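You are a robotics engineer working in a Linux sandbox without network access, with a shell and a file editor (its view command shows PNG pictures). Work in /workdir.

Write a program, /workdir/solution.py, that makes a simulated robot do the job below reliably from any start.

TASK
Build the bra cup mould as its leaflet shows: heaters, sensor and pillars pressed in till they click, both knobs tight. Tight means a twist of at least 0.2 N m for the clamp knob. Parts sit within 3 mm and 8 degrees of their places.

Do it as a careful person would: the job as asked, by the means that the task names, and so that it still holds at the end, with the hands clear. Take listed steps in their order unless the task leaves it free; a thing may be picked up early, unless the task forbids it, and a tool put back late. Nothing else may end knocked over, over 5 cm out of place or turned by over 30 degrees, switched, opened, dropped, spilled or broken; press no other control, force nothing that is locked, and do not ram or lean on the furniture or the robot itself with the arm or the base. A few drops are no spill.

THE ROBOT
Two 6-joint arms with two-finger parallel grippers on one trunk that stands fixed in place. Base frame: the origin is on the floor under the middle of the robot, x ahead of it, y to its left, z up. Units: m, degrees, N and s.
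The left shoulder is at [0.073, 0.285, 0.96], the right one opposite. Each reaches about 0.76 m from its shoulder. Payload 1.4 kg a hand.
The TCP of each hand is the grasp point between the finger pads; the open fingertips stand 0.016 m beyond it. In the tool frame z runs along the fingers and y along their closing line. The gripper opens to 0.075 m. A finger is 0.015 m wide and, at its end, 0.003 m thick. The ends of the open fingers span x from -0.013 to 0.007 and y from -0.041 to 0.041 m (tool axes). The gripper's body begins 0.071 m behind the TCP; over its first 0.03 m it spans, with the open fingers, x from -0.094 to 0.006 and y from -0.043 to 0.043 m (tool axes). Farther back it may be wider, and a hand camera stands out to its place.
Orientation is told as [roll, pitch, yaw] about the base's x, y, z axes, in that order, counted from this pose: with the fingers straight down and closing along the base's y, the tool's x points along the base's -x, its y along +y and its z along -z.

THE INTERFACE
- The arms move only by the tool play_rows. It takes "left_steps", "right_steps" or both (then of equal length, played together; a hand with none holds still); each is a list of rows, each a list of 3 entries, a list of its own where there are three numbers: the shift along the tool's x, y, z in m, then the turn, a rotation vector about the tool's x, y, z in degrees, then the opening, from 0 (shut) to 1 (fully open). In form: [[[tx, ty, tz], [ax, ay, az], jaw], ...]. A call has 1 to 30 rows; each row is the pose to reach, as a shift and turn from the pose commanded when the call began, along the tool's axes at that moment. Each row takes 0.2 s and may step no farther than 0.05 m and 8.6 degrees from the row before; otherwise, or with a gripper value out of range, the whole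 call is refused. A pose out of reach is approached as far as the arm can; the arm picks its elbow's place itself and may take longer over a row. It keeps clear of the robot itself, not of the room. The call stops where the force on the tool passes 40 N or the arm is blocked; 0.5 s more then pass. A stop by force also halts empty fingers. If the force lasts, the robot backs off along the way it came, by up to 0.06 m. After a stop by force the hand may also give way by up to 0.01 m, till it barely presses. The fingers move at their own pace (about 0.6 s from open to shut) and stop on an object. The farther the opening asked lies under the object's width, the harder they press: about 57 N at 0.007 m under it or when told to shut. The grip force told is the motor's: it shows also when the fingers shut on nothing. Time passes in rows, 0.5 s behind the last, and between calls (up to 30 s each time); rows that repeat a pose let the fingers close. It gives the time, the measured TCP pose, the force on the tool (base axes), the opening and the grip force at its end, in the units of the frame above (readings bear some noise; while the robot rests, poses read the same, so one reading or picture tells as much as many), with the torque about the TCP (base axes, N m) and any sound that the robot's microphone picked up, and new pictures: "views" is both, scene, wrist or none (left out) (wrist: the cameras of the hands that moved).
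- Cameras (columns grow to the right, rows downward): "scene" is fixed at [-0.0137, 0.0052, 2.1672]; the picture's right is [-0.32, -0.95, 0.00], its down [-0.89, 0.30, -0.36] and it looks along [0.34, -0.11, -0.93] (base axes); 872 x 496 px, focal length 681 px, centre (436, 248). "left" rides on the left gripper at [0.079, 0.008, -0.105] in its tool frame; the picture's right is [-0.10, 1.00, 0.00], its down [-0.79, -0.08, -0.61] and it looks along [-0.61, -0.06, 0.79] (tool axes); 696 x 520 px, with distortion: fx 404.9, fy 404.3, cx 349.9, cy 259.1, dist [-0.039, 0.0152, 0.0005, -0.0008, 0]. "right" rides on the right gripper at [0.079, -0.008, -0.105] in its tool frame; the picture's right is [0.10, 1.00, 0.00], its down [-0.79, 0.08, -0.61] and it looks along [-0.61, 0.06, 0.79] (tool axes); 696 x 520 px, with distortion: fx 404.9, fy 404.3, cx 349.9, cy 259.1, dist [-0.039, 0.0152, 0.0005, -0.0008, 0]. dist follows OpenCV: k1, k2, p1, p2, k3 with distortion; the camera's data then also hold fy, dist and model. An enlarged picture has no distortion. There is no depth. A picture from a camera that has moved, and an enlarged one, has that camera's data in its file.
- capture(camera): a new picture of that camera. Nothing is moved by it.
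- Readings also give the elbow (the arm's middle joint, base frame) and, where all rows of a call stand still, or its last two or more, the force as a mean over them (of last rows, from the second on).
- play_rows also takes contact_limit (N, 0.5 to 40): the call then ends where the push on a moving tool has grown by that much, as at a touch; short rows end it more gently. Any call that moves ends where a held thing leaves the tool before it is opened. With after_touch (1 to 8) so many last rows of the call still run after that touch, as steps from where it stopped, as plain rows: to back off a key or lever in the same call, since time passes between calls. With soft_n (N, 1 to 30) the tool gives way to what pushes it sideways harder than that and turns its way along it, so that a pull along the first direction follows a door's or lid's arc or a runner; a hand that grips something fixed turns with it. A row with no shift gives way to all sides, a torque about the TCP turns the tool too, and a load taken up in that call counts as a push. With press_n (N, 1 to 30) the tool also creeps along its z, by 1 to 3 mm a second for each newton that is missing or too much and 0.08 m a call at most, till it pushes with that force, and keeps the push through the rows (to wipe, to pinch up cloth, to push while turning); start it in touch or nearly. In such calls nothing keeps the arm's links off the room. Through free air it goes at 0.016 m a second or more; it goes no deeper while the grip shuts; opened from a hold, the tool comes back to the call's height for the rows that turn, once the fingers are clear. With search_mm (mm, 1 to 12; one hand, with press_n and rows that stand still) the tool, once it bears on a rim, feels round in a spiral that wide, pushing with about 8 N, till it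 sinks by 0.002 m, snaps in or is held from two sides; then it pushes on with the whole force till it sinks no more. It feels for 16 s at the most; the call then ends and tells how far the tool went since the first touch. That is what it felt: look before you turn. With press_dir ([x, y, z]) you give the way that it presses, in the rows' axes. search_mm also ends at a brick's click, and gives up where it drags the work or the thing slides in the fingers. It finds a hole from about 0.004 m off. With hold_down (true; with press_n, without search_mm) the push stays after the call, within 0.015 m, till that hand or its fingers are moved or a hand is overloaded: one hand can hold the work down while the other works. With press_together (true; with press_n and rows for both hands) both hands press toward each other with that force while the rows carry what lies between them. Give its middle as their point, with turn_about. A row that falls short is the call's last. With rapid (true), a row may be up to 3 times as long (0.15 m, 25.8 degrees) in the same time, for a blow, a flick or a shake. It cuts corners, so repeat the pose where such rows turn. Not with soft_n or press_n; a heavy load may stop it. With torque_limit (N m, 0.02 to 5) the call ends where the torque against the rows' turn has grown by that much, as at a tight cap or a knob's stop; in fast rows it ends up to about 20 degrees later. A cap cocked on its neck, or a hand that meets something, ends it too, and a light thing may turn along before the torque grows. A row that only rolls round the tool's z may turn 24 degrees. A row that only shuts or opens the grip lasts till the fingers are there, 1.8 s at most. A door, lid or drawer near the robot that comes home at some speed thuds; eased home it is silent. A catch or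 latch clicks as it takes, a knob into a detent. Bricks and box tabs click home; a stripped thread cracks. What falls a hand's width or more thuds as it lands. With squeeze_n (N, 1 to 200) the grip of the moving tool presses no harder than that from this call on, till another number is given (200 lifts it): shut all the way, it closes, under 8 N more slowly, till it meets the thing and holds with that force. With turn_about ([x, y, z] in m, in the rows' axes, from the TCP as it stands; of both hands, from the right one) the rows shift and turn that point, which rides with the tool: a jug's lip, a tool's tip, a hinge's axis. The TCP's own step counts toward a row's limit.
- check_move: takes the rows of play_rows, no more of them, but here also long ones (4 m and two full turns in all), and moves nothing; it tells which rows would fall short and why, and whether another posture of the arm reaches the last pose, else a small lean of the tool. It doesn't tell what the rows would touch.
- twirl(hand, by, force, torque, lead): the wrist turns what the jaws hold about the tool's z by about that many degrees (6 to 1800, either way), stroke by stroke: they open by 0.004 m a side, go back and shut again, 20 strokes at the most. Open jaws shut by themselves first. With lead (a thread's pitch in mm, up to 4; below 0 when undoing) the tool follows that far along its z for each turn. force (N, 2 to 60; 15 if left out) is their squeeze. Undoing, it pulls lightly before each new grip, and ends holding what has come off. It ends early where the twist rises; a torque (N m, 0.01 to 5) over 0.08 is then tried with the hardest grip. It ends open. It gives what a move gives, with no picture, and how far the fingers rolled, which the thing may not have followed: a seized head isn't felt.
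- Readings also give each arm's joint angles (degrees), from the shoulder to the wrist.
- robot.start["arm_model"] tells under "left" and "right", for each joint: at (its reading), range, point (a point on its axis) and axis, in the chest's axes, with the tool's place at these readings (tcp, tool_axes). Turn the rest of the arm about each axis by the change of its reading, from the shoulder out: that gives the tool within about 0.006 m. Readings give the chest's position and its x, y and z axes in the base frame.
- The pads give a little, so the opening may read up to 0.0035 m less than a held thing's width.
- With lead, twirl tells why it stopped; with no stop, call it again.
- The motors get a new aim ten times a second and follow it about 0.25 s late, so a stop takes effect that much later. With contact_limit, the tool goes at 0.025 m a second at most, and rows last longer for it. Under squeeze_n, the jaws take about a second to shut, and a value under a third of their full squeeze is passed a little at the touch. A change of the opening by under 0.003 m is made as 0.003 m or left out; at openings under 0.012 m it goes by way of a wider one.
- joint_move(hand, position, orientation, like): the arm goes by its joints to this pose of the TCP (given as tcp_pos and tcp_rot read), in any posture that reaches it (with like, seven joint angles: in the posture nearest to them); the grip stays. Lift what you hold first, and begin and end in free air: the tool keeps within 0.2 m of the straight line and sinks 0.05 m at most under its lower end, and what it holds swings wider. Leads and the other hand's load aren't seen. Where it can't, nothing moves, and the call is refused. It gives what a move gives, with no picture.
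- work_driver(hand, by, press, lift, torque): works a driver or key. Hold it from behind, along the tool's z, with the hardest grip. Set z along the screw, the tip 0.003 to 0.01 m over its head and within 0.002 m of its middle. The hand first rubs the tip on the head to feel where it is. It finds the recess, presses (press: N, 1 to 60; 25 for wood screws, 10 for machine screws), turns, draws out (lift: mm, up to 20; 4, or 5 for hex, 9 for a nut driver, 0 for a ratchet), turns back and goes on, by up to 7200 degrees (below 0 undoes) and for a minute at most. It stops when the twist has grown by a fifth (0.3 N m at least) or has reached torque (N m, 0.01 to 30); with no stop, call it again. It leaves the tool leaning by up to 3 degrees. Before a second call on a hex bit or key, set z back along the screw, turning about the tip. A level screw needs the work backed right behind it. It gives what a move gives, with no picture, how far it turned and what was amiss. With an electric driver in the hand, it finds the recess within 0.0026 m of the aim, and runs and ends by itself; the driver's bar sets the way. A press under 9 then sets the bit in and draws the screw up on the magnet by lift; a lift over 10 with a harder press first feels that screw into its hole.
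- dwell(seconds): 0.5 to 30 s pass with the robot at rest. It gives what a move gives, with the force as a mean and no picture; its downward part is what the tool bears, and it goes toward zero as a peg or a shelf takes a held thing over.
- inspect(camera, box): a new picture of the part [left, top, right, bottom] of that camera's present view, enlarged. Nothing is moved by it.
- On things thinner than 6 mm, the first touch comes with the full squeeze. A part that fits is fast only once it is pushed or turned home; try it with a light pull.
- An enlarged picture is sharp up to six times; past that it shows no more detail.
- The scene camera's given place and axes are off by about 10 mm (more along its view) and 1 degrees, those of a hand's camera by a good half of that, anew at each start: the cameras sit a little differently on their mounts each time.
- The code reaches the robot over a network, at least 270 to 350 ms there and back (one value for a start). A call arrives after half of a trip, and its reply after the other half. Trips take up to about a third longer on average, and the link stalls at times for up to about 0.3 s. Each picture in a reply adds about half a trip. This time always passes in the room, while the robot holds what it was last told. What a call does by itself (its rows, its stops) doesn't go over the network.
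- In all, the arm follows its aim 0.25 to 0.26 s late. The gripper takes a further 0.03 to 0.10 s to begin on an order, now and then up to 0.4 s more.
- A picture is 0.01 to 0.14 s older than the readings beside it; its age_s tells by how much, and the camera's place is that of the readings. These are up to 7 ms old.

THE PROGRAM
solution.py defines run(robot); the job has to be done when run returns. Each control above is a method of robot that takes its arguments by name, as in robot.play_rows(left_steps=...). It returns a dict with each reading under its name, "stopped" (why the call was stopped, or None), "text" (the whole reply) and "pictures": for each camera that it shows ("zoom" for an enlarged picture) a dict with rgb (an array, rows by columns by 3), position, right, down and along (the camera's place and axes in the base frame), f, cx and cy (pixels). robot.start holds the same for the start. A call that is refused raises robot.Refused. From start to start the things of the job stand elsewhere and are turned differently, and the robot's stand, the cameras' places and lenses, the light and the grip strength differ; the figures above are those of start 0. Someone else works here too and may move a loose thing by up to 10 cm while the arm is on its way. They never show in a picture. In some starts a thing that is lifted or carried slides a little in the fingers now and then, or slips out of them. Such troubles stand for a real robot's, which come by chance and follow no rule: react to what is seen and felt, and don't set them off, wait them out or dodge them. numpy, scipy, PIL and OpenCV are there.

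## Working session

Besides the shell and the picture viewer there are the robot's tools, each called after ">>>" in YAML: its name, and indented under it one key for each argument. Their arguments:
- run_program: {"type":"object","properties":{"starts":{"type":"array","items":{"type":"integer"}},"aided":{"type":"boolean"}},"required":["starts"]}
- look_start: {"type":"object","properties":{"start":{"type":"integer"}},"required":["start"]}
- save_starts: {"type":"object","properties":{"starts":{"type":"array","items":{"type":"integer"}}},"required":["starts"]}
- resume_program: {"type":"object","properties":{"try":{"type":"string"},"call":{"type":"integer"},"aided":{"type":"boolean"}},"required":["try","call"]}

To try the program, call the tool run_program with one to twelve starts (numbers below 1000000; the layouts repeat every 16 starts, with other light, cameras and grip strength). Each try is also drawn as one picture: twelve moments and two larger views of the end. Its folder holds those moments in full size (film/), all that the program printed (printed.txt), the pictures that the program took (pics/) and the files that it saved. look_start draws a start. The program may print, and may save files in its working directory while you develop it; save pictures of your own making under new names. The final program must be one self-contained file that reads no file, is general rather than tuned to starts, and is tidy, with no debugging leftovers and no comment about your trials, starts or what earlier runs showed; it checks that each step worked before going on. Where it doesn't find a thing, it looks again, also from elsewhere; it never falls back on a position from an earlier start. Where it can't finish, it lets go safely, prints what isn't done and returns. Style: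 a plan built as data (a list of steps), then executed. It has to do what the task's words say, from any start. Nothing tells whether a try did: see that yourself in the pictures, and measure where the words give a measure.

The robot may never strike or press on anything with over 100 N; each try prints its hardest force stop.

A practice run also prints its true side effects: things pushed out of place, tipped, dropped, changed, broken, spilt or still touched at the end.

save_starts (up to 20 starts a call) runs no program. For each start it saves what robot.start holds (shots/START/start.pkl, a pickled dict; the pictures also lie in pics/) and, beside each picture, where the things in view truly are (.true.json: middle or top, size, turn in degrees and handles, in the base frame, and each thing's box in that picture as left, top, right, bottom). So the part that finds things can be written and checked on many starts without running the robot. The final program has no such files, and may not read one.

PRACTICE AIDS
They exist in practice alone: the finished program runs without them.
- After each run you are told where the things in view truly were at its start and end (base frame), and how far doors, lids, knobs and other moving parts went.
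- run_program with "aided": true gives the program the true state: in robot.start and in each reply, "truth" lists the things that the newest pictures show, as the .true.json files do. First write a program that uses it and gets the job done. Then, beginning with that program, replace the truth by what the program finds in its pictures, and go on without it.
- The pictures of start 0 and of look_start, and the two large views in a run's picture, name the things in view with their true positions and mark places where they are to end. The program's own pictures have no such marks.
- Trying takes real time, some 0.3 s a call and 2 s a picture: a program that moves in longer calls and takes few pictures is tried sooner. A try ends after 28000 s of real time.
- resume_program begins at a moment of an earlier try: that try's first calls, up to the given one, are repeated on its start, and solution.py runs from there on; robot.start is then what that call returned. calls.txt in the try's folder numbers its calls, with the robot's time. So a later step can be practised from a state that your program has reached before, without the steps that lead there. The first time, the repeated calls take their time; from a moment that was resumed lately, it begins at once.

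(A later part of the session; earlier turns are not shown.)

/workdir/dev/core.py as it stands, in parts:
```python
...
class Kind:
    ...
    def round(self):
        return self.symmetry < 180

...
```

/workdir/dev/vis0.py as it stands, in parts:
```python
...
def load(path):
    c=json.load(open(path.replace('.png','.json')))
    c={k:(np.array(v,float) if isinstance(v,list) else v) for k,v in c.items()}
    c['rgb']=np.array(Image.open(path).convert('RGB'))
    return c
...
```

```bash
cd /workdir; cat > tmp/an2.py <<'EOF'
import pickle, numpy as np
rows=pickle.load(open('tmp/prow1.pkl','rb'))+pickle.load(open('tmp/prow7.pkl','rb'))
A=np.array([r[:14] for r in rows],float); Mid=np.array([r[14] for r in rows])
s,n,lvl,tilt,rank,sc,sup,cnt,d,was,hue,rng,mx,inS=A.T
T=d<.012; G=d>.06
def rep(name,m):
    pics=lambda k: len({(a,b) for a,b in zip(s[k],n[k])})
    cl=lambda k: len({(a,b,*np.round(c[:2]/.03)) for a,b,c in zip(s[k],n[k],Mid[k])})
    print(name,'true pics',pics(m&T),'ghost clusters',cl(m&G),'in pics',pics(m&G),'near',cl(m&~T&~G))
print(len({(a,b) for a,b in zip(s,n)}))
rep('all',sup>0)
rep('inS',inS<.02)
for w in (.35,.3,.25,.2): rep(f'was<{w}',(inS<.02)&~(was>w))
base=(inS<.02)&~(was>.3)
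for su in (.5,.55,.6,.65): rep(f'sup>{su}',base&(sup>su))
for su in (.45,.5,.55,.6): rep(f'sup>{su} cnt>45',base&(sup>su)&(cnt>45))
for su in (.45,.5,.55,.6): rep(f'lying sup>{su} cnt>45 hue rng',base&(sup>su)&(cnt>45)&(tilt==90)&(hue<.16)&(rng>.3))
for su in (.45,.5,.55,.6): rep(f'stand sup>{su} cnt>45 ',base&(sup>su)&(cnt>45)&(tilt==0))
m=base&(sup>.5)&(cnt>45)&G&((tilt==0)|(hue<.16)&(rng>.3))
for a,c in list(zip(A[m],Mid[m]))[:60]: print(' '.join(f'{v:.2f}' if k>4 and k!=7 else f'{int(v)}' for k,v in enumerate(a)),c.round(3))
EOF
python3 tmp/an2.py
```

```text
109
all true pics 24 ghost clusters 837 in pics 109 near 79
inS true pics 24 ghost clusters 613 in pics 108 near 51
was<0.35 true pics 24 ghost clusters 559 in pics 108 near 49
was<0.3 true pics 24 ghost clusters 516 in pics 107 near 46
was<0.25 true pics 23 ghost clusters 441 in pics 105 near 42
was<0.2 true pics 23 ghost clusters 372 in pics 104 near 35
sup>0.5 true pics 19 ghost clusters 348 in pics 102 near 30
sup>0.55 true pics 17 ghost clusters 242 in pics 93 near 18
sup>0.6 true pics 13 ghost clusters 164 in pics 83 near 13
sup>0.65 true pics 10 ghost clusters 118 in pics 62 near 6
sup>0.45 cnt>45 true pics 22 ghost clusters 230 in pics 86 near 30
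sup>0.5 cnt>45 true pics 18 ghost clusters 132 in pics 74 near 17
sup>0.55 cnt>45 true pics 16 ghost clusters 74 in pics 46 near 11
sup>0.6 cnt>45 true pics 13 ghost clusters 41 in pics 31 near 8
lying sup>0.45 cnt>45 hue rng true pics 18 ghost clusters 23 in pics 19 near 16
lying sup>0.5 cnt>45 hue rng true pics 14 ghost clusters 20 in pics 17 near 11
lying sup>0.55 cnt>45 hue rng true pics 11 ghost clusters 13 in pics 10 near 8
lying sup>0.6 cnt>45 hue rng true pics 9 ghost clusters 9 in pics 8 near 7
stand sup>0.45 cnt>45  true pics 7 ghost clusters 59 in pics 42 near 1
stand sup>0.5 cnt>45  true pics 7 ghost clusters 25 in pics 21 near 0
stand sup>0.55 cnt>45  true pics 6 ghost clusters 11 in pics 11 near 0
stand sup>0.6 cnt>45  true pics 4 ghost clusters 3 in pics 3 near 0
1 202 1 90 8 0.39 0.75 52 0.14 0.11 0.08 0.50 0.23 0.00 [ 0.43  -0.378  0.767]
1 216 1 0 2 0.28 0.50 84 0.11 0.13 0.40 0.07 -0.13 0.00 [ 0.524 -0.385  0.803]
1 224 1 0 4 0.31 0.51 64 0.14 0.15 0.16 0.02 -0.32 0.00 [ 0.53  -0.138  0.804]
1 224 1 0 20 0.22 0.57 51 0.17 0.18 0.16 0.02 -0.48 0.00 [ 0.466 -0.126  0.803]
1 224 1 0 21 0.22 0.57 51 0.17 0.18 0.16 0.02 -0.48 0.00 [ 0.466 -0.126  0.803]
1 412 1 90 2 0.42 0.68 72 0.15 0.10 0.08 0.38 -0.33 0.00 [ 0.432 -0.1    0.767]
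1 412 1 90 3 0.41 0.68 72 0.15 0.10 0.08 0.38 -0.33 0.00 [ 0.432 -0.1    0.767]
1 412 1 90 17 0.37 0.64 72 0.15 0.09 0.08 0.37 -0.33 0.00 [ 0.433 -0.1    0.766]
1 412 1 90 18 0.37 0.68 72 0.15 0.10 0.08 0.37 -0.33 0.00 [ 0.432 -0.099  0.767]
1 418 1 90 0 0.44 0.74 69 0.21 0.05 0.07 0.44 -0.44 0.00 [0.424 0.088 0.767]
1 418 1 90 1 0.43 0.74 69 0.21 0.05 0.07 0.44 -0.44 0.00 [0.424 0.088 0.767]
1 418 1 90 6 0.38 0.51 53 0.08 0.11 0.09 0.71 0.16 0.00 [0.533 0.23  0.767]
1 418 1 90 10 0.36 0.81 55 0.08 0.11 0.09 0.78 0.16 0.00 [0.533 0.231 0.767]
1 418 1 90 22 0.33 0.53 85 0.20 0.07 0.07 0.44 -0.44 0.00 [0.423 0.105 0.767]
1 432 1 90 3 0.42 0.52 93 0.07 0.09 0.11 0.51 0.35 0.00 [0.565 0.246 0.767]
1 432 1 0 5 0.27 0.50 50 0.07 0.07 0.09 0.13 -0.22 0.00 [0.586 0.151 0.804]
1 432 1 0 6 0.27 0.50 50 0.07 0.07 0.09 0.13 -0.22 0.00 [0.586 0.151 0.804]
1 445 1 0 1 0.29 0.50 47 0.08 0.15 0.40 0.06 -0.21 0.00 [ 0.52  -0.355  0.803]
3 146 1 0 0 0.37 0.63 54 0.26 0.05 0.09 0.57 0.31 0.00 [ 0.363 -0.063  0.803]
3 151 0 90 0 0.41 0.56 70 0.62 0.25 0.08 0.59 0.40 0.00 [ 0.343 -0.772  0.746]
3 151 0 90 1 0.41 0.57 75 0.62 0.28 0.08 0.60 0.40 0.00 [ 0.343 -0.77   0.746]
3 197 0 0 4 0.31 0.51 55 0.28 0.21 0.40 0.24 -0.40 0.00 [0.597 0.157 0.783]
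3 197 1 0 2 0.35 0.57 55 0.27 0.11 0.40 0.24 -0.40 0.00 [0.596 0.137 0.803]
3 340 1 90 2 0.42 0.58 74 0.27 0.14 0.05 0.51 0.21 0.00 [0.601 0.128 0.767]
3 340 1 90 20 0.34 0.66 60 0.14 0.26 0.04 0.37 -0.58 0.00 [0.481 0.056 0.767]
3 346 1 90 20 0.37 0.51 51 0.11 0.06 0.05 0.34 0.24 0.00 [ 0.599 -0.094  0.767]
3 358 1 90 4 0.43 0.51 75 0.28 0.19 0.05 0.46 0.30 0.00 [0.612 0.131 0.767]
3 358 1 90 11 0.39 0.51 75 0.28 0.19 0.05 0.46 0.30 0.00 [0.612 0.131 0.767]
3 358 1 90 15 0.38 0.57 73 0.28 0.24 0.05 0.54 0.29 0.00 [0.61  0.132 0.767]
3 358 1 90 16 0.37 0.57 73 0.28 0.24 0.05 0.54 0.29 0.00 [0.61  0.132 0.767]
3 375 0 0 4 0.28 0.65 46 0.23 0.09 0.01 0.05 -0.02 0.00 [0.252 0.24  0.783]
6 294 0 90 0 0.41 0.66 54 0.14 0.18 0.02 0.63 -0.33 0.00 [0.496 0.107 0.746]
6 294 0 90 9 0.38 0.55 55 0.14 0.17 0.02 0.33 -0.27 0.00 [0.496 0.11  0.746]
6 294 1 90 0 0.40 0.54 62 0.15 0.10 0.02 0.63 -0.32 0.00 [0.492 0.119 0.767]
6 294 1 90 2 0.39 0.58 57 0.14 0.14 0.05 0.40 -0.59 0.00 [0.493 0.109 0.767]
6 327 0 0 23 0.25 0.51 49 0.31 0.03 0.13 0.11 -0.67 0.00 [ 0.193 -0.191  0.783]
6 331 0 90 1 0.40 0.51 84 0.68 0.30 0.10 0.65 0.45 0.00 [ 0.31  -0.716  0.746]
6 350 1 90 9 0.34 0.51 64 0.16 0.29 0.08 0.59 -0.10 0.00 [ 0.386 -0.184  0.767]
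7 155 1 90 14 0.39 0.53 65 0.25 0.26 0.06 0.49 0.10 0.00 [ 0.569 -0.026  0.767]
7 498 1 0 0 0.41 0.59 57 0.14 0.10 0.11 0.52 0.01 0.00 [0.404 0.043 0.803]
7 511 0 0 3 0.31 0.55 49 0.35 0.23 0.11 0.10 -0.91 0.00 [0.208 0.186 0.782]
7 511 1 0 13 0.21 0.51 55 0.44 0.13 0.04 0.07 -0.13 0.00 [0.576 0.322 0.804]
13 125 0 90 0 0.47 0.61 59 0.35 0.15 0.16 0.69 -0.21 0.00 [ 0.778 -0.336  0.746]
13 150 0 0 23 0.23 0.56 50 0.45 0.14 0.17 0.08 -0.16 0.00 [0.188 0.159 0.782]
13 150 1 90 0 0.43 0.52 67 0.32 0.21 0.05 0.54 0.27 0.00 [0.57  0.096 0.767]
13 150 1 90 10 0.39 0.52 67 0.32 0.21 0.05 0.54 0.27 0.00 [0.57  0.096 0.767]
13 159 1 90 2 0.39 0.69 53 0.14 0.25 0.05 0.45 0.18 0.00 [ 0.581 -0.245  0.767]
13 159 1 90 6 0.36 0.68 53 0.14 0.25 0.05 0.37 0.18 0.00 [ 0.581 -0.245  0.767]
13 251 1 0 10 0.29 0.52 56 0.11 0.16 0.66 0.79 -0.29 0.00 [ 0.383 -0.302  0.804]
13 251 1 0 21 0.23 0.58 51 0.15 0.11 0.28 0.06 0.06 0.00 [ 0.441 -0.427  0.804]
13 267 0 0 11 0.24 0.50 58 0.22 0.26 0.37 0.10 -0.08 0.00 [ 0.306 -0.403  0.782]
13 273 0 0 9 0.28 0.54 60 0.51 0.23 0.51 0.21 -0.56 0.00 [0.43  0.3   0.782]
13 286 0 0 14 0.21 0.53 47 0.67 0.12 0.07 0.03 -0.17 0.00 [0.784 0.379 0.782]
13 286 0 0 15 0.21 0.53 47 0.67 0.12 0.07 0.03 -0.17 0.00 [0.784 0.379 0.782]
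13 417 1 0 9 0.28 0.52 51 0.09 0.08 0.28 0.15 -0.02 0.00 [0.471 0.014 0.804]
13 429 0 0 21 0.24 0.52 66 0.26 0.11 0.89 0.07 -0.71 0.00 [0.488 0.211 0.782]
13 431 0 0 3 0.30 0.65 52 0.26 0.29 0.13 0.15 -0.61 0.00 [ 0.187 -0.185  0.782]
13 431 1 90 1 0.41 0.70 67 0.10 0.29 0.06 0.49 0.18 0.00 [ 0.576 -0.241  0.767]
13 437 0 0 0 0.38 0.55 79 0.24 0.20 0.10 0.17 -1.08 0.00 [0.17  0.025 0.782]
13 437 1 0 8 0.24 0.52 68 0.24 0.09 0.15 0.06 -0.29 0.00 [0.21  0.109 0.804]
```

```bash
cd /workdir; cat dev/src/80_handling.py
```

```text
# ------------------------------------------------------------------ taking and putting

PECKS = np.array([(0, 0)] * 4 + [(radius * np.cos(2.4 * k), radius * np.sin(2.4 * k))
                                 for k, radius in enumerate(np.linspace(0.6, 2.8, 16))]) * MM
PRESSES = (20, 26, 31, 31, 35, 35)  # in N


def approach(bench, leg):
    """Look, and plan anew where needed, till a hand stands right before the thing; give the leg."""
    thing, pictures, doubted = leg.thing, [], False
    for _ in range(7):
        arm, tool = leg.arm, thing.pose @ leg.spin @ leg.grasp.pose
        before = arm.reach(tool @ BACK)
        if pictures:
            bench.travel(arm, [before], leg.grasp.opening)
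            pictures.append(bench.look(arm))
        else:
            pictures.append(bench.view(arm, thing, 0.17 + thing.kind.size, 1.0 * doubted, before))
        if not bench.recheck(thing, pictures):
            if doubted:
                thing.lost = True
                raise Trouble(f"the {thing.kind.name} is not where it was")
            pictures, doubted = [], True
            continue
        tools = thing.pose @ thing.kind.spins @ leg.grasp.pose
        changes = np.linalg.norm(difference(tools, tool) * np.repeat([1, 0.03], 3), axis=1)
        nearest = changes.argmin()
        if changes[nearest] > 6 * MM or not np.isfinite(room_costs(bench, arm, thing, leg.grasp, tools[nearest, None], 0.0, 0.0)[0]):
            leg = plan_carry(bench, [thing], leg.goals)
            if leg is None:
                raise Trouble(f"no grasp takes the {thing.kind.name} to its place")
        else:
            leg.spin = thing.kind.spins[nearest]
            if len(pictures) > 1:
                return leg
    raise Trouble(f"the {thing.kind.name} does not show plainly")


def seize(leg):
    """Close the fingers on a thing that lies before the hand."""
    thing, arm, grasp = leg.thing, leg.arm, leg.grasp
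    tool = thing.pose @ leg.spin @ grasp.pose
    near_table = lowest(arm, arm.solve(tool), hand_balls(arm, grasp.opening)) < TABLE + 3 * MM
    goal = raised(tool, -0.5 * MM * near_table)
    arm.settle(tool @ shift(z=-0.025), 2.5 * MM)
    arm.line(goal, 0.006, learn=not near_table)
    for tolerance in (2 * MM, 4 * MM, 4 * MM):
        if arm.miss(tool) > tolerance:
            arm.line(goal, learn=arm.miss(tool) > 4 * MM)
    off = difference(inverse(arm.tool) @ tool @ inverse(grasp.pose), inverse(grasp.pose))
    log("seize", thing.kind.name, arm.side, "miss", mm(difference(inverse(tool) @ arm.tool, np.eye(4))), "tilt", round(np.arccos(-tool[2, 2]) / DEG))  # dev
    arm.grasp = grasp
    if arm.miss(tool) > 7 * MM:
        thing.lost = True
        raise Trouble(f"the hand does not get to the {thing.kind.name}")
    width = arm.grip(0, squeeze_n=thing.kind.squeeze if grasp.firm else 15)
    if abs(width - grasp.width + 1 * MM) > 3.5 * MM if grasp.firm else width < 4 * MM:
        thing.lost = True
        raise Trouble(f"the fingers missed the {thing.kind.name}")
    arm.held, arm.grasp = thing, replace(grasp, pose=inverse(moved(inverse(grasp.pose), off * [1, 0, 1, 0, 1, 0])), width=width)
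    arm.seized = arm.grasp.pose


def holds(arm):
    return arm.held is not None and arm.width > 0.45 * min(arm.grasp.width, 16 * MM)


def check_hold(arm):
    if not holds(arm):
        raise Trouble(f"the {arm.held.kind.name} has slipped out")


def held_pose(arm):
    return arm.tool @ inverse(arm.grasp.pose)


def held_solids(arm):
    return arm.held.kind.shape.solids.at(held_pose(arm)) if arm.held else Solids()


def lift(bench, arm):
    """Raise the seized thing till it is free; one that sticks is let go again."""
    thing, host, arm.loaded = arm.held, arm.held.host, True
    arm.origin = Place(inverse(host.pose) @ thing.pose, sunk_depth(thing) - 2 * MM, host) if host else Place(thing.pose)
    goal = raised(arm.tool, sunk_depth(thing) + HOVER)
    for count in range(4):
        with contextlib.suppress(Trouble):
            arm.line(goal, 0.006)
        check_hold(arm)
        if goal[2, 3] - arm.tool[2, 3] < 0.6 * HOVER or count > 1 and not host:
            thing.host, thing.placed = None, False
            return
    thing.placed = host is bench.mould
    release(arm, arm.origin)
    raise Trouble(f"the {thing.kind.name} does not come free")


def sight_held(arm, pictures, others, doubt=0):
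    """Correct the held thing's pose in the hand by a picture of the hand's camera and, if there is one, another from aside.

    The thing is taken to have slid in the fingers only where that fits far better, or where there is much doubt.
    """
    kind, tool = arm.held.kind, arm.tool
    (own, *aside), shape = kind.looks(pictures, tool[:3, 3])
    aside = [picture for picture in aside if len(shape.trace(picture, held_pose(arm), others)[0]) > 15]
    start = tool @ inverse(arm.seized if aside else arm.grasp.pose)
    pads = tool @ shift(z=8 * MM) @ rot("y", -34 * DEG)
    slack = ([3, 2, 3], [3, 3, 3]) if not kind.small else ([2, 0.7, 2 if aside else 0.5], [0.5, 1, 0.5])
    leans, depths, rolls = np.arange(-30, 31, 5 if kind is DIE else 3), np.arange(-10, 11, 2), np.arange(-18, 19, 6) if kind is DIE else [0]
    end_on = kind.small and abs(start[:3, 2] @ pads[:3, 2]) > 0.85
    if (end_on or kind is SPRING) and not aside:
        # A coil, or a part seen from its end, shows neither its lean nor its depth.
        slack, leans, depths = ([2, 0.7, 0.05], [0.05] * 3), [0], [0]
    if end_on and kind is not SPRING:
        own.cover(box((-0.03, 0), (-0.03, 0.03), (-0.022, -0.02)).at(pose(start[:3, 3] + kind.length * start[:3, 2], pads[:3, :3])))
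    plays = [0.5 * MM, 0.5 * MM + 0.015 * (start[2, 3] - PLATE_TOP)] if aside else [0.0]

    def fitted(T):
        twists = freedom(*slack, pads[:3, :3])
        twists[:3, 3:] = np.cross(twists[3:, 3:].T, T[:3, 3] - pads[:3, 3]).T
        return fit_outline([own, *aside], shape, T, twists, (3 if kind.small else 6) * MM, others, plays)

    def sought(leans, rolls, count):
        x, y, z = np.multiply(grid(rolls, leans, rolls), DEG)
        poses = pads @ rot("x", x) @ rot("y", y) @ rot("z", z) @ inverse(pads) @ start
        offsets = np.stack(grid(np.arange(-8, 9, 2), [0], depths), 1) * MM @ pads[:3, :3].T
        return max((fitted(T) for _, T in search_outline([own, *aside], shape, poses, offsets, 2 * MM, count)), key=lambda fit: fit.merit)

    fit = fitted(start)
    if aside and (shifted := sought([0], [0], 1)).merit > 1.1 * fit.merit:
        fit = shifted
    if aside or fit.support < 0.65:
        slid, gain = sought(leans, rolls, 5), 1 + (0.05 if not kind.small else 0.25 if aside else 0.5) / (1 + doubt)
        if slid.merit > gain * fit.merit and slid.support > (0.4 if aside else 0.6):
            fit = slid
    log("held", kind.name, round(fit.support, 2), fit.count, mm(difference(inverse(tool) @ fit.pose, inverse(arm.seized))), "aside", len(aside), "endon", int(end_on))  # dev
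    if fit.support > 0.4:
        arm.grasp = replace(arm.grasp, pose=inverse(fit.pose) @ tool)


def lookout(bench, arm, place):
    """A posture over a place; a pin is held a little aside there, so that it does not hide its hole."""
    over = place.tool(arm.grasp, place.depth + HOVER)
    if place.host and arm.held.kind in SNAPS:
        q = arm.solve(over @ shift(y=np.array([-0.014, 0.014])))
        q = q[arm.room(q) > DEG]
        gaps = clearance(arm, q, bench.obstacles(arm), laden_balls(arm, arm.width))
        if np.any(gaps > 5 * MM):
            return q[gaps.argmax()]
    return arm.reach(over)


def take_aim(bench, arm, place, doubt):
    """Look at the held thing and at its seat."""
    check_hold(arm)
    note_aim(bench, arm, place)  # dev
    host, pictures = place.host, [bench.look(arm)]
    if host:
        shows = bench.place_host(host, pictures[0], held_solids(arm))
        pictures += bench.watch(arm, host, raised(place.pose, place.depth + 0.015)[:3, 3])
        if not shows and len(pictures) == 1:
            host.lost = True
            raise Trouble(f"the {host.kind.name} is not where it was")
    sight_held(arm, pictures, bench.solids(), doubt)


def suit(bench, arm, place):
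    """A place spun to suit the hand. Where that can't hold the thing upright there, a little lean is overlooked."""
    kind, grasp = arm.held.kind, arm.grasp
    for lean in np.array([0, 0.5, -0.5, 1, -1]) * kind.lean * DEG:
        held = moved(np.eye(4), np.r_[0, 0, 0, lean * grasp.pose[:3, 1]]) @ grasp.pose
        costs = room_costs(bench, arm, arm.held, grasp, place.pose @ kind.spins @ held, place.depth, 0.0)
        costs[0] -= 1.5
        if np.isfinite(costs.min()):
            log("suit", lean / DEG, costs.argmin()) if lean or costs.argmin() else None  # dev
            arm.grasp = replace(grasp, pose=held)
            return place.spun(kind.spins[costs.argmin()])
    raise Trouble(f"the {kind.name} can not be brought to its place as it is held")


def bring(bench, arm, place, doubt=0):
    """Carry the held thing to just over a place; give that place, spun to suit the hand."""
    place = suit(bench, arm, place)
    for _ in range(4):
        bench.travel(arm, [lookout(bench, arm, place)])
        if arm.grasp.firm:
            take_aim(bench, arm, place, doubt)
        place = suit(bench, arm, place)
        if arm.miss(place.tool(arm.grasp, place.depth + HOVER)) < 22 * MM:
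            return place
    raise Trouble(f"the {arm.held.kind.name} does not stay still in the hand")


def height_over(arm, place):
    """How far the held thing still is over its place."""
    return held_pose(arm)[2, 3] - place.pose[2, 3]


def rise(arm, height):
    """Poses that take the tool straight up to a height."""
    way = max(height - arm.tool[2, 3], 0.0)
    return list(between(arm.tool, raised(arm.tool, way), int(way / (5 * MM)) + 1))


def peck(arm, aim, force):
    """Lift the tool off, take it over an aim and dip it a little below that."""
    poses = rise(arm, aim[2, 3] + 8 * MM) + [raised(aim, height * MM) for height in (8, 8, 7, 3, 0, -3, -4)]
    arm.push(poses, np.r_[np.zeros(len(poses) - 2), force / 3, force])


def insert(bench, arm, place):
    """Peck with the held thing round its seat till it goes in, and now and then take aim anew; give the place."""
    drift, rims = np.zeros(3), []
    for count, offset in enumerate(np.c_[PECKS, np.zeros(len(PECKS))]):
        if count in (4, 9, 15):
            arm.push(rise(arm, place.tool(arm.grasp, place.depth + HOVER)[2, 3]), 0)
            place, rims = bring(bench, arm, place, count // 4), []
        mouth = raised(place.pose, place.depth + np.clip(np.percentile(rims or [0], 70), -3 * MM, 3 * MM))
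        aim = shift(*offset - drift) @ mouth @ arm.grasp.pose
        if not rims:
            arm.line(raised(aim, 15 * MM))
            arm.line(raised(aim, 8 * MM))
        peck(arm, aim, 3)
        if held_pose(arm)[2, 3] < mouth[2, 3] - 2 * MM:
            log("peck", count, ((held_pose(arm) - mouth)[:3, 3] / MM).round(1), "drift", (drift / MM).round(1))  # dev
            arm.push([raised(aim, -depth * MM) for depth in (7, 10, 10)], [4, 7, 8])
        check_hold(arm)
        off = (held_pose(arm) - mouth)[:3, 3]
        log("peck", count, (off / MM).round(1), "drift", (drift / MM).round(1))  # dev
        if "snap" in arm.heard or off[2] < -min(0.55 * place.depth, 4.3 * MM) and lower(arm, place) < 0.45 * place.depth + 2 * MM:
            return place
        rims.append(height_over(arm, place) - place.depth)
        if min(rims) > 12 * MM and bench.missing(arm.held.kind) > 0:
            bench.things.append(Thing(arm.held.kind, place.pose, host=place.host, sure=True, placed=place.host is bench.mould))
            raise Trouble(f"the seat for the {arm.held.kind.name} is not free")
        drift = np.clip(drift + (off - offset) * [1, 1, 0] / min(count + 3, 6), -4 * MM, 4 * MM)
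    place.host.lost = True
    raise Trouble(f"the {arm.held.kind.name} does not find its seat")


def lower(arm, place):
    """Take the held thing straight down into its seat and lean on it there; tell how far over its place it ends."""
    height = max(height_over(arm, place), 0.0) + 1.5 * MM
    poses = between(arm.tool, raised(arm.tool, -height), int(height / (4 * MM)) + 1)
    arm.push(np.r_[poses, poses[-1:]], 4)
    log("lowered", round(height_over(arm, place) / MM, 1))  # dev
    return height_over(arm, place)


def lay(arm, place):
    """Take the held thing down to the table without leaning on it, for that would set it rolling."""
    arm.line(place.tool(arm.grasp, 8 * MM))
    for _ in range(3):
        arm.line(raised(arm.tool, 0.5 * MM - height_over(arm, place)), 0.004, learn=False)
        if height_over(arm, place) < 2.5 * MM:
            break
    return place


def press(arm, point, forces):
    """Push down on a point in ever harder pulses till something clicks or the tool slips off; tell whether it clicked.

    From pulse to pulse the push is rocked a little to and fro, so that a pin does not jam in its hole.
    """
    start, ahead = arm.tool, unit((point - arm.base[:3, 3]) * [1, 1, 0])
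    for force, rock in zip(forces, itertools.cycle((0, 0, 1, -1))):
        if "snap" not in arm.heard and arm.miss(start) < 14 * MM:
            pulse = force * np.array([0.3, 0.7, 1, 1, 1, 0.5, 0.1])
            arm.push([arm.tool] * len(pulse), pulse, lever=point - start[:3, 3] + rock * 7 * MM * ahead, rapid=True)
            log("press", force, arm.heard, arm.reply["stopped"], ((arm.tool - start)[:3, 3] / MM).round(1))  # dev
    return "snap" in arm.heard


def release(arm, place):
    """Leave the held thing at a place: open the fingers and draw the hand back."""
    arm.relax()
    arm.held.pose, arm.held.host = place.pose, place.host
    arm.held = None
    path = arm.solve(between(arm.tool, arm.tool @ BACK, 7))
    with contextlib.suppress(Trouble):
        arm.follow(np.r_[[arm.joints], path[np.cumprod(arm.room(path) > -0.5 * DEG) > 0]], opening=arm.grasp.opening, squeeze_n=200)


def withdraw(bench, arm):
    """Open a hand that is close to something, and draw it back."""
    if not bench.folded(arm):
        arm.relax()
        arm.grip(max(arm.grasp.opening if arm.grasp else 0.0, arm.opening), squeeze_n=200)
        bench.back_off(arm, arm.opening)


def put(bench, arm, place, for_good=False):
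    """Bring the held thing to a place and leave it there; a pin that is to stay is pressed in."""
    thing = arm.held
    place = bring(bench, arm, place)
    arm.heard = ""
    try:
        place = insert(bench, arm, place) if place.host else lay(arm, place)
    except Trouble:
        if "snap" not in arm.heard:
            arm.push(rise(arm, place.tool(arm.grasp, place.depth + HOVER)[2, 3]), 0)
            raise
    if place.host is bench.mould:
        thing.done = thing.kind in SNAPS and press(arm, held_pose(arm)[:3, 3], PRESSES * for_good)
        thing.placed = for_good or thing.done
    log("put", thing.kind.name, "height", round(height_over(arm, place) / MM, 1), "heard", arm.heard)  # dev
    release(arm, place)


def carry(bench, leg):
    """Do a first leg, or a better one once the thing shows plainly; tell whether it ended at a goal."""
    leg = approach(bench, leg)
    seize(leg)
    lift(bench, leg.arm)
    put(bench, leg.arm, leg.place, leg.last)
    return leg.last or leg.thing.done


def set_down(bench, arm):
    """Put the held thing down somewhere safe: as it rests, or else just as it is held."""
    thing = arm.held
    sight_held(arm, [bench.look(arm)], bench.solids())
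    places = free_places(bench, thing) + [arm.origin] * (arm.origin.host is not bench.mould)
    resting = len(places)
    turned = pose([0, 0, 0], held_pose(arm)[:3, :3])
    drop = -apply(turned @ arm.grasp.pose, laden_balls(arm, arm.grasp.opening)[:, :3])[:, 2].min() + 4 * MM
    spots = np.unique([(place.pose @ shift(z=thing.kind.middle))[:2, 3].round(3) for place in places if not place.host], axis=0)
    places += [Place(shift(*spot, TABLE + drop) @ rot("z", heading * DEG) @ turned, cost=6.0)
               for spot in spots for heading in range(0, 360, 30)]
    tools = np.array([place.pose @ thing.kind.spins @ arm.grasp.pose for place in places])
    costs = reach_costs(arm, tools, np.array([[place.depth] for place in places])).min(1) + [place.cost for place in places]
    for k in np.argsort(costs + bench.chance.uniform(0, 1, len(costs)))[:np.isfinite(costs).sum()]:
        if np.isfinite(room_costs(bench, arm, thing, arm.grasp, tools[k], places[k].depth).min()):
            put(bench, arm, places[k])
            thing.lost = k >= resting
            return
    raise Trouble(f"there is no room to put the {thing.kind.name} down")


def press_home(bench, thing):
    """Take a new hold of a pin that stands in its hole and press it; tell whether it clicked."""
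    leg = plan_leg(bench, thing, [Place(thing.pose)])
    if thing.kind is not PILLAR and (not leg or bench.setbacks % 2 == 0):
        return poke_home(bench, thing)
    if not leg:
        raise Trouble(f"no hand gets at the {thing.kind.name} to press it")
    leg = approach(bench, leg)
    arm, seat = leg.arm, Place(inverse(bench.mould.pose) @ thing.pose, host=bench.mould)
    seize(leg)
    arm.heard = ""
    try:
        thing.done = press(arm, thing.middle, PRESSES[1:])
    finally:
        release(arm, seat)
    return thing.done


def poke_home(bench, thing):
    """Press a pin with a broad head with the shut fingertips; tell whether it clicked."""
    top = thing.pose @ shift(z=thing.kind.length)
    options = []
    for arm, lean in itertools.product(bench.arms, range(-30, 51, 10)):
        tips = Grasp(tool_axes(0, lean * DEG) @ shift(-1.5 * MM - 5 * MM * np.sign(lean), 0, -16 * MM), 0.0, 0.0)
        tools = top @ thing.kind.spins @ tips.pose
        costs = room_costs(bench, arm, thing, tips, tools, 5 * MM) + bench.chance.uniform(0, 0.3)
        options.append((costs.min(), arm, tools[costs.argmin()]))
    cost, arm, tool = min(options, key=lambda option: option[0])
    if not np.isfinite(cost):
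        raise Trouble(f"no hand gets at the {thing.kind.name} to press it")
    tool = inverse(thing.pose) @ tool
    bench.travel(arm, [arm.reach(raised(thing.pose @ tool, 27 * MM))], 0.0)
    bench.place_host(bench.mould, bench.look(arm))
    tool, drift, arm.heard = thing.pose @ tool, np.zeros(3), ""
    arm.line(raised(tool, 14 * MM))
    for _ in range(6):
        peck(arm, shift(*-drift) @ raised(tool, 3 * MM), 0)
        off = (arm.tool - tool)[:3, 3]
        log("touch", (off / MM).round(1))  # dev
        if np.linalg.norm(off[:2]) < 2 * MM:
            press(arm, (arm.tool @ shift(z=16 * MM))[:3, 3], (22, 30, 35))
            break
        drift += 0.4 * off * [1, 1, 0]
    log("pressed", thing.kind.name, arm.heard, mm(difference(arm.tool, tool)))  # dev
    thing.done = "snap" in arm.heard
    arm.relax()
    arm.line(raised(tool, 27 * MM))
    return thing.done
```

```bash
cd /workdir; cat dev/src/90_plan.py dev/src/40_models.py
```

```text
# ------------------------------------------------------------------ the job


def get_ready(bench):
    """Find the plate, and by it learn each arm's errors and where the leaflet and the table stand."""
    for arm in bench.arms[::-1]:
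        arm.resync()
        bench.fold(arm)
    if not bench.mould:
        bench.find_plate(bench.arms[0])
    bench.find_leaflet([picture for arm in bench.arms for picture in bench.calibrate(arm)])


def candidates(bench, kind):
    """The parts of a kind that may be taken next: one that is on the plate, or else all. A missing one is looked for."""
    if not bench.loose(kind):
        bench.search(kind, bench.mould.middle)
    things = sorted(bench.loose(kind), key=lambda thing: thing.host is not bench.mould)
    if not things:
        raise Trouble(f"no {kind.name} is in sight")
    astray = [thing for thing in things if np.all(np.abs(apply(inverse(bench.mould.pose), thing.middle[None])[0, :2]) < [0.08, 0.138])]
    return astray[:1] or things


def seat_choices(bench, things):
    """The seats of the mould that are left for one of these things: the farthest alone, then all."""
    with bench.supposing(things):
        seats = bench.seats(bench.mould, things[0].kind)
    seats.sort(key=lambda seat: -np.linalg.norm((seat.pose - bench.arms[0].base)[:2, 3]))
    return [seats[:1], seats][:len(seats)]


def shows_seated(bench, thing, picture):
    """Whether a picture shows a part in its seat."""
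    with bench.supposing([thing]):
        seat = inverse(bench.mould.pose) @ thing.pose
        bench.place_host(bench.mould, picture, thing.solids)
    thing.pose, kind, others = bench.mould.pose @ seat, thing.kind, bench.solids([thing])
    if kind is SPRING:
        log("sits", "spring", colour_share([picture], kind, thing.pose, others))  # dev
        return colour_share([picture], kind, thing.pose, others) > 0.4
    twists = freedom([1, 1, 4], [1, 1, 0.1]) if kind.small else freedom([2, 2, 3], [3, 3, 1])
    fit = fit_thing([picture], kind, thing.pose, twists, 5 * MM, others)
    off = (fit.pose - thing.pose)[:3, :] @ [0, 0, kind.length / 2, 1]
    tilt = angle_between(fit.pose[:3, 2], thing.pose[:3, 2])
    log("sits", kind.name, round(fit.support, 2), fit.count, (off / MM).round(1), round(tilt / DEG, 1))  # dev
    return (fit.support > 0.5 and fit.count > 12 and np.linalg.norm(off[:2]) < 3 * MM and off[2] < (13 if kind in SNAPS else 7 if kind.small else 3) * MM
            and tilt < (2 if kind is FRAME else 5) * DEG)


def sits_well(bench, thing):
    """Look whether a part sits in its seat: from where the hand is, then from elsewhere."""
    arm = bench.nearest_arm(thing.middle)
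    for attempt in range(4):
        near = not attempt and not bench.folded(arm) and thing.kind is not FRAME
        picture = bench.look(arm) if near else bench.view(arm, thing, 0.14 + thing.kind.size + 0.03 * attempt, attempt / 2)
        if shows_seated(bench, thing, picture):
            return True
    return False


def fit_part(bench, kind, count):
    """Fit parts of a kind to the mould till so many are done."""
    while bench.fitted(kind) < count:
        thing = next((thing for thing in bench.loose(kind) if thing.placed), None)
        if not thing:
            things = candidates(bench, kind)
            thing = move(bench, things, lambda: seat_choices(bench, things))
        if thing.done:
            continue
        if not sits_well(bench, thing):
            thing.lost = True
            raise Trouble(f"the {kind.name} is not in its seat")
        thing.done = press_home(bench, thing) if kind in SNAPS else tighten(bench, thing) if kind is KNOB else True
        if not thing.done:
            thing.placed = kind is KNOB or bench.chance.random() < 0.6
            raise Trouble(f"the {kind.name} is not home")
    if count == kind.count:
        bench.things = [thing for thing in bench.things if thing not in bench.loose(kind)]


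def free_hands(bench):
    """Leave both hands empty and clear of the work."""
    for arm in bench.arms:
        if holds(arm):
            set_down(bench, arm)
        elif arm.held:
            arm.held.pose, arm.held.lost, arm.held = flat(held_pose(arm), TABLE), True, None
        withdraw(bench, arm)


def recover(bench):
    """After a trouble, free the hands and look for what has gone astray."""
    free_hands(bench)
    for thing in [thing for thing in bench.things if thing.lost]:
        if thing.kind not in PARTS:
            bench.locate(thing)
            continue
        bench.things.remove(thing)
        bench.search(thing.kind, thing.middle)
    bench.troubled = False


def fold_arms(bench):
    for arm in bench.arms:
        bench.fold(arm)


PATIENCE = 6000  # the time after which a step is not tried again, in s


@dataclass
class Step:
    name: str
    action: callable
    arguments: tuple = ()
    tries: int = 15
    vital: bool = True


PLAN = [Step("find the plate", get_ready, tries=3),
        Step("find the parts", Bench.survey, tries=3),
        Step("fetch the parts that lie out of the way", fetch_strays, tries=8, vital=False),
        *(Step(f"fit {kind.name} {number} of {kind.count}", fit_part, (kind, number))
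          for kind in PARTS for number in range(1, kind.count + 1)),
        Step("take the hands clear", fold_arms)]


def attempt(bench, step):
    """Do a step, and try again after a trouble; tell whether it was done."""
    for number in range(step.tries):
        bench.setbacks = number
        if number and bench.time > PATIENCE:
            break
        try:
            if bench.troubled:
                recover(bench)
            step.action(bench, *step.arguments)
            return True
        except Exception as trouble:
            bench.troubled = True
            print(f"{step.name}: {trouble}")
            note_trouble(bench, step, trouble)  # dev
    return not step.vital


def run(robot):
    bench = Bench(robot)
    for number, step in enumerate(PLAN):
        if not attempt(bench, step):
            for ending in (free_hands, free_hands, fold_arms):
                    ending(bench)
            print("Not done:", ", ".join(step.name for step in PLAN[number:]))
            return
    print("The mould is built.")
# ------------------------------------------------------------------ the parts


def rectangle(x, y, z):
    corners = [(x, y, z), (-x, y, z), (-x, -y, z), (x, -y, z)]
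    return list(zip(corners, corners[1:] + corners[:1]))


def slab(x, y, z, holes=(), dark=1):
    """A block from its half sizes and its range in z, with (x, y, radius) holes; all in mm."""
    x, y, z = x * MM, y * MM, np.multiply(z, MM)
    return Shape(box((-x, x), (-y, y), z), [(a * MM, b * MM, z[1], r * MM, dark, 0) for a, b, r in holes],
                 lines=rectangle(x, y, z[1]))


def turned(profile, rings):
    """A round body from its (radius, z) profile and the (radius, z, bevel) rings that show, in mm."""
    shape = Shape(Solids(), [np.multiply((0, 0, z, r, 0, bevel), MM) for r, z, bevel in rings])
    for (r0, z0), (r1, z1) in itertools.pairwise(np.multiply(profile, MM)):
        if z1 > z0 + 2.5 * MM:
            shape.cones.append((0, 0, z0, r0, z1, r1))
        if z1 > z0:
            steps = np.linspace((r0, z0), (r1, z1), int(abs(r1 - r0) / (4 * MM)) + 2)
            for low, high in itertools.pairwise(steps):
                shape.solids += cylinder(min(low[0], high[0]), (low[1], high[1]))
    return shape


def headed(pin, head):
    """A pin with a head, from their radii in mm."""
    return turned([(pin - 0.7, 0), (pin, 1), (pin, 17), (head, 17), (head, 35.5), (head - 1.4, 37)],
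                  [(pin, 0, -0.9), (pin, 17, 0), (head, 17, 0), (head, 37, 1.4)])


@dataclass
class Grasp:
    """The tool's pose on a part, the width held, the opening beforehand and a cost.

    A grasp that is not firm serves only to move a part over the table.
    """
    pose: np.ndarray
    width: float
    opening: float
    cost: float = 0.0
    firm: bool = True


def pinch(at, lean, bite, width, cost=0.0, play=16):
    """Fingers that lean about their closing line and reach past a point by bite; in mm and degrees."""
    T = at @ tool_axes(0, lean * DEG) @ shift(-1.0 * MM, 0, (bite - 16) * MM)
    return Grasp(T, width * MM, min((width + play) * MM, FULL_OPENING), cost)


def low_bite(depth, tilt):
    """The bite that takes the fingertips' lowest corner a depth below the point, at a tilt."""
    return (depth - 6 * abs(np.sin(tilt * DEG))) / np.cos(tilt * DEG)


def rod_grasps(radius, height, bite, lying_height):
    """Grasps of a round part: from above while it stands, and by the fingertips while it lies."""
    grasps = []
    for play, cost in ((16, 0.0), (9, 0.4)):
        grasps += [pinch(shift(z=height * MM), lean, bite, 2 * radius, cost, play) for lean in (-30, -15, 0, 15, 30, 40, 50, 58)]
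        grasps += [pinch(shift(z=lying_height * MM), lean, low_bite(radius - 1.2, abs(lean) - 90), 2 * radius, cost + 0.3, play)
                   for lean in (-115, -90, -65, -45, -37, 56, 70, 90, 115, 143)]
    return grasps


def rest_pose(height, tilt, spot):
    """A part tilted by some degrees, with the point spot of its axis at a height; in mm."""
    return shift(z=height * MM) @ rot("y", tilt * DEG) @ shift(z=-spot * MM)


@dataclass(eq=False)
class Kind:
    """A kind of thing: how it looks, how it may lie about and how it may be held.

    tint names its colour and size is how wide that shows. rests tell its poses on a level surface, and
    symmetry by how many degrees it may be turned about its axis. patch is a part of it by whose colour
    it is told from other things: that colour, and a radius and two heights in mm. lean is by how many
    degrees it may lean and still go into a seat.
    """
    name: str
    count: int
    shape: Shape
    tint: str
    size: float
    rests: list
    grasps: list = field(default_factory=list)
    squeeze: float = 200
    mass: float = 0.0
    symmetry: int = 15
    patch: tuple = ()
    lean: int = 8

    @property
    def round(self):
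        return self.symmetry < 180

    @property
    def small(self):
        return self.size < 0.03

    @property
    def middle(self):
        return self.rests[0][2] * MM

    @property
    def radius(self):
        return self.shape.solids.halves[:, 0].max()

    @property
    def length(self):
        return np.max(self.shape.solids.poses[:, 2, 3] + self.shape.solids.halves[:, 2])

    @property
    def spread(self):
        """How widely and in what steps its outline is sought round a first guess, in mm."""
        return (32, 4) if not self.tint else (4.5, 2.25) if self.small else (20, 5) if self.round else (72, 8)

    def looks(self, pictures, point):
        """The pictures and the shape by which it is sought at a point: from near, a spring's coil would mislead."""
        if self is SPRING and min(picture.pixel_size(point) for picture in pictures) < 0.65 * MM:
            return [picture.blue_things for picture in pictures], SPRING_SHADOW
        return pictures, self.shape

    @property
    def spins(self):
        return rot("z", np.arange(0, 360, self.symmetry) * DEG)


PLATE_TOP = TABLE + 21 * MM
FRAME_TOP = PLATE_TOP + 52 * MM
PILLAR_HOLES = [(62, 122), (62, -122), (-62, 122), (-62, -122)]
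HEATER_HOLES = [(66, 64), (66, -64), (-66, 64), (-66, -64)]
DIE_HOLES = [(0, -64), (0, 64)]
SENSOR_HOLES = [(-30, 0)]
STUDS = [(62, 0), (-62, 0)]
PLATE_HOLES = [(*at, radius) for holes, radius in ((PILLAR_HOLES, 6), (HEATER_HOLES, 5.1), (DIE_HOLES, 15.2), (SENSOR_HOLES, 3.1))
               for at in holes]
STUD = turned([(4, 0), (4, 65), (3, 66)], [(4, 66, 1)])
PLATE = Kind("plate", 1, slab(80, 138, (-21, 0), PLATE_HOLES).plus(STUD, (62 * MM, 0, 0)).plus(STUD, (-62 * MM, 0, 0)), "", 0.16,
             [(21, 0, 0)], symmetry=360)
HEATER = Kind("heater", 4, headed(5, 8), "white", 14 * MM,
              [(8, 90, 27), (10, 180, 27)], rod_grasps(8, 29, 6, 27), patch=("brass", 3, 3, 15))
SENSOR = Kind("sensor", 1, headed(3, 6.5), "yellow", 12 * MM,
              [(6.5, 90, 27), (10, 180, 27)], rod_grasps(6.5, 29, 6, 27), patch=("yellow", 4, 19, 35))
PILLAR = Kind("pillar", 4, turned([(4, 0), (6, 2), (6, 83), (4, 85)], [(6, 0, -2), (6, 83, 0), (4, 85, 0)]), "", 12 * MM,
              [(6, 90, 42.5)], rod_grasps(6, 66, 13, 58), mass=0.07, lean=4)
SPRING = Kind("spring", 4, turned([(10, 0), (10, 46)], [(10, 0, 0), (10, 46, 0), (6.6, 46, 0)]), "blue", 18 * MM,
              [(23, 0, 23), (10, 90, 23)], rod_grasps(10, 35, 9, 30), squeeze=25, patch=("blue", 8, 3, 44), lean=12)
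SPRING_SHADOW = replace(turned([(9.8, 2), (9.8, 43)], [(9.8, 2, 0), (9.8, 43, 0)]), shadow=True)
KNOB = Kind("knob", 2, turned([(9, 0), (9, 4), (14, 4), (14, 14)], [(14, 4, 0), (14, 14, 0), (4.3, 14, 0)]), "black", 22 * MM,
            [(10, 0, 10)], [pinch(shift(z=11 * MM), lean, low_bite(9, lean), 28, cost, play)
                           for play, cost in ((16, 0.0), (9, 0.4)) for lean in (-20, -10, 0, 10, 20, 30, 36, 40, 42, 44, 47, 53)],
            patch=("dark", 9, 6, 12), lean=4)
DIE = Kind("die", 2, turned([(14.7, 0), (14.7, 11), (26, 14.5), (41, 27.5), (49.5, 41), (52, 56)], [(52, 56, 0), (46.8, 56, 0)]), "steel", 0.07,
           [(30, 0, 28), (40, 0, 28), (31, 22, 28), (30, 43, 28)],
           [pinch(shift(0, side * 48 * MM, 48 * MM) @ rot("x", -side * 10 * DEG), lean, 10, 7, max(0, -1 - lean / 10), 20)
            for side in (-1, 1) for lean in range(-40, 51, 10)], mass=0.2, lean=20)
FRAME_HOLES = [(*at, radius) for holes, radius in ((PILLAR_HOLES, 6.5), (STUDS, 4.9), (DIE_HOLES, 48.4)) for at in holes]
FRAME = Kind("frame", 1, slab(80, 138, (0, 6), FRAME_HOLES, 0).plus(slab(23, 7.5, (6, 28)), (0, 0, 0)), "red", 0.16,
             [(6, 0, 6), (18, 0, 6)],
             [pinch(shift(z=19 * MM) @ rot("z", turn * DEG), lean, low_bite(10, lean), width, cost)
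              for turn, width, cost in ((0, 15, 0.0), (90, 46, 0.3)) for lean in range(-30, 51, 10)], mass=0.4, symmetry=180, lean=4)
RACK_PILLARS = [(35, y) for y in (100, 50, 0, -50)]
RACK_HOLES = {HEATER: [(-35, y) for y in (100, 50, 0, -50)], SENSOR: [(0, -100)], PILLAR: RACK_PILLARS}
RACK = Kind("rack", 1, slab(60, 125, (-22, 0), [(*at, 6.15) for at in RACK_HOLES[HEATER]] + [(0, -100, 4.1)]), "wood", 0.12,
            [(22, 0, 0)], symmetry=360)
DIE_RACK = Kind("die rack", 1, slab(41, 120, (-22, 0), [(0, -70, 16.5), (0, 70, 16.5)]), "wood", 0.07,
                [(22, 0, 0)], symmetry=360)
# Seats in a host: their places, the height of the part's lowest tip there and how deep it goes, in mm.
SEATS = {(PLATE, HEATER): (HEATER_HOLES, -17, 17), (PLATE, SENSOR): (SENSOR_HOLES, -17, 17),
         (PLATE, PILLAR): (PILLAR_HOLES, -16, 16), (PLATE, DIE): (DIE_HOLES, -10, 10),
         (PLATE, SPRING): (PILLAR_HOLES, 0, 69), (PLATE, FRAME): ([(0, 0)], 46, 23), (PLATE, KNOB): (STUDS, 59.5, 7),
         (RACK, HEATER): (RACK_HOLES[HEATER], -17, 17), (RACK, SENSOR): (RACK_HOLES[SENSOR], -17, 17),
         (RACK, PILLAR): (RACK_PILLARS, -17.5, 17.5), (DIE_RACK, DIE): ([(0, -70), (0, 70)], -10, 10)}
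SNAPS = (HEATER, SENSOR, PILLAR)
PARTS = (HEATER, SENSOR, PILLAR, DIE, SPRING, FRAME, KNOB)

# The leaflet stands on the middle of its foot. Its edges and ruled lines run between (y, z) ends, in mm.
LEAFLET_SETBACK, TABLE_DEPTH = 0.385, 0.595
LEAFLET_LEAN = rot("y", 29.5 * DEG)
LEAFLET_LINES = ([[(y, low), (y, 260)] for y, low in ((-210, 0), (-101, 96), (0, 8), (101, 96), (210, 0))]
                 + [[(-210, z), (210, z)] for z in (0, 96, 185)] + [[(-41, 12), (-41, 80)], [(-41, 80), (-158, 80)]])
LEAFLET = Shape(box((0, 0.15), (-0.21, 0.21), (0, 0.3)).at(LEAFLET_LEAN),
                lines=[apply(LEAFLET_LEAN, np.c_[[0, 0], ends] * MM) for ends in LEAFLET_LINES])
# What the arms keep off round the table, seen from the plate: other work, a shelf and a column.
NEIGHBOURS = (box((-0.4, 0.5), (-1.3, -0.69), (-0.1, 0.19)) + box((0.37, 0.9), (-1.3, 1.0), (-0.1, 0.2))
              + box((-0.035, 0.6), (0.535, 1.0), (-0.7, 1.2)))
WIDE_LEAFLET = box((0, 0.15), (-0.28, 0.28), (0, 0.3)).at(shift(0.11, 0, -0.021) @ LEAFLET_LEAN)
TRUNK = box((-0.3, 0.1), (-0.1, 0.1), (0.0, 1.6)) + cylinder(0.08, (0.9, 1.04), 0.06, 0.3) + cylinder(0.08, (0.9, 1.04), 0.06, -0.3)
```

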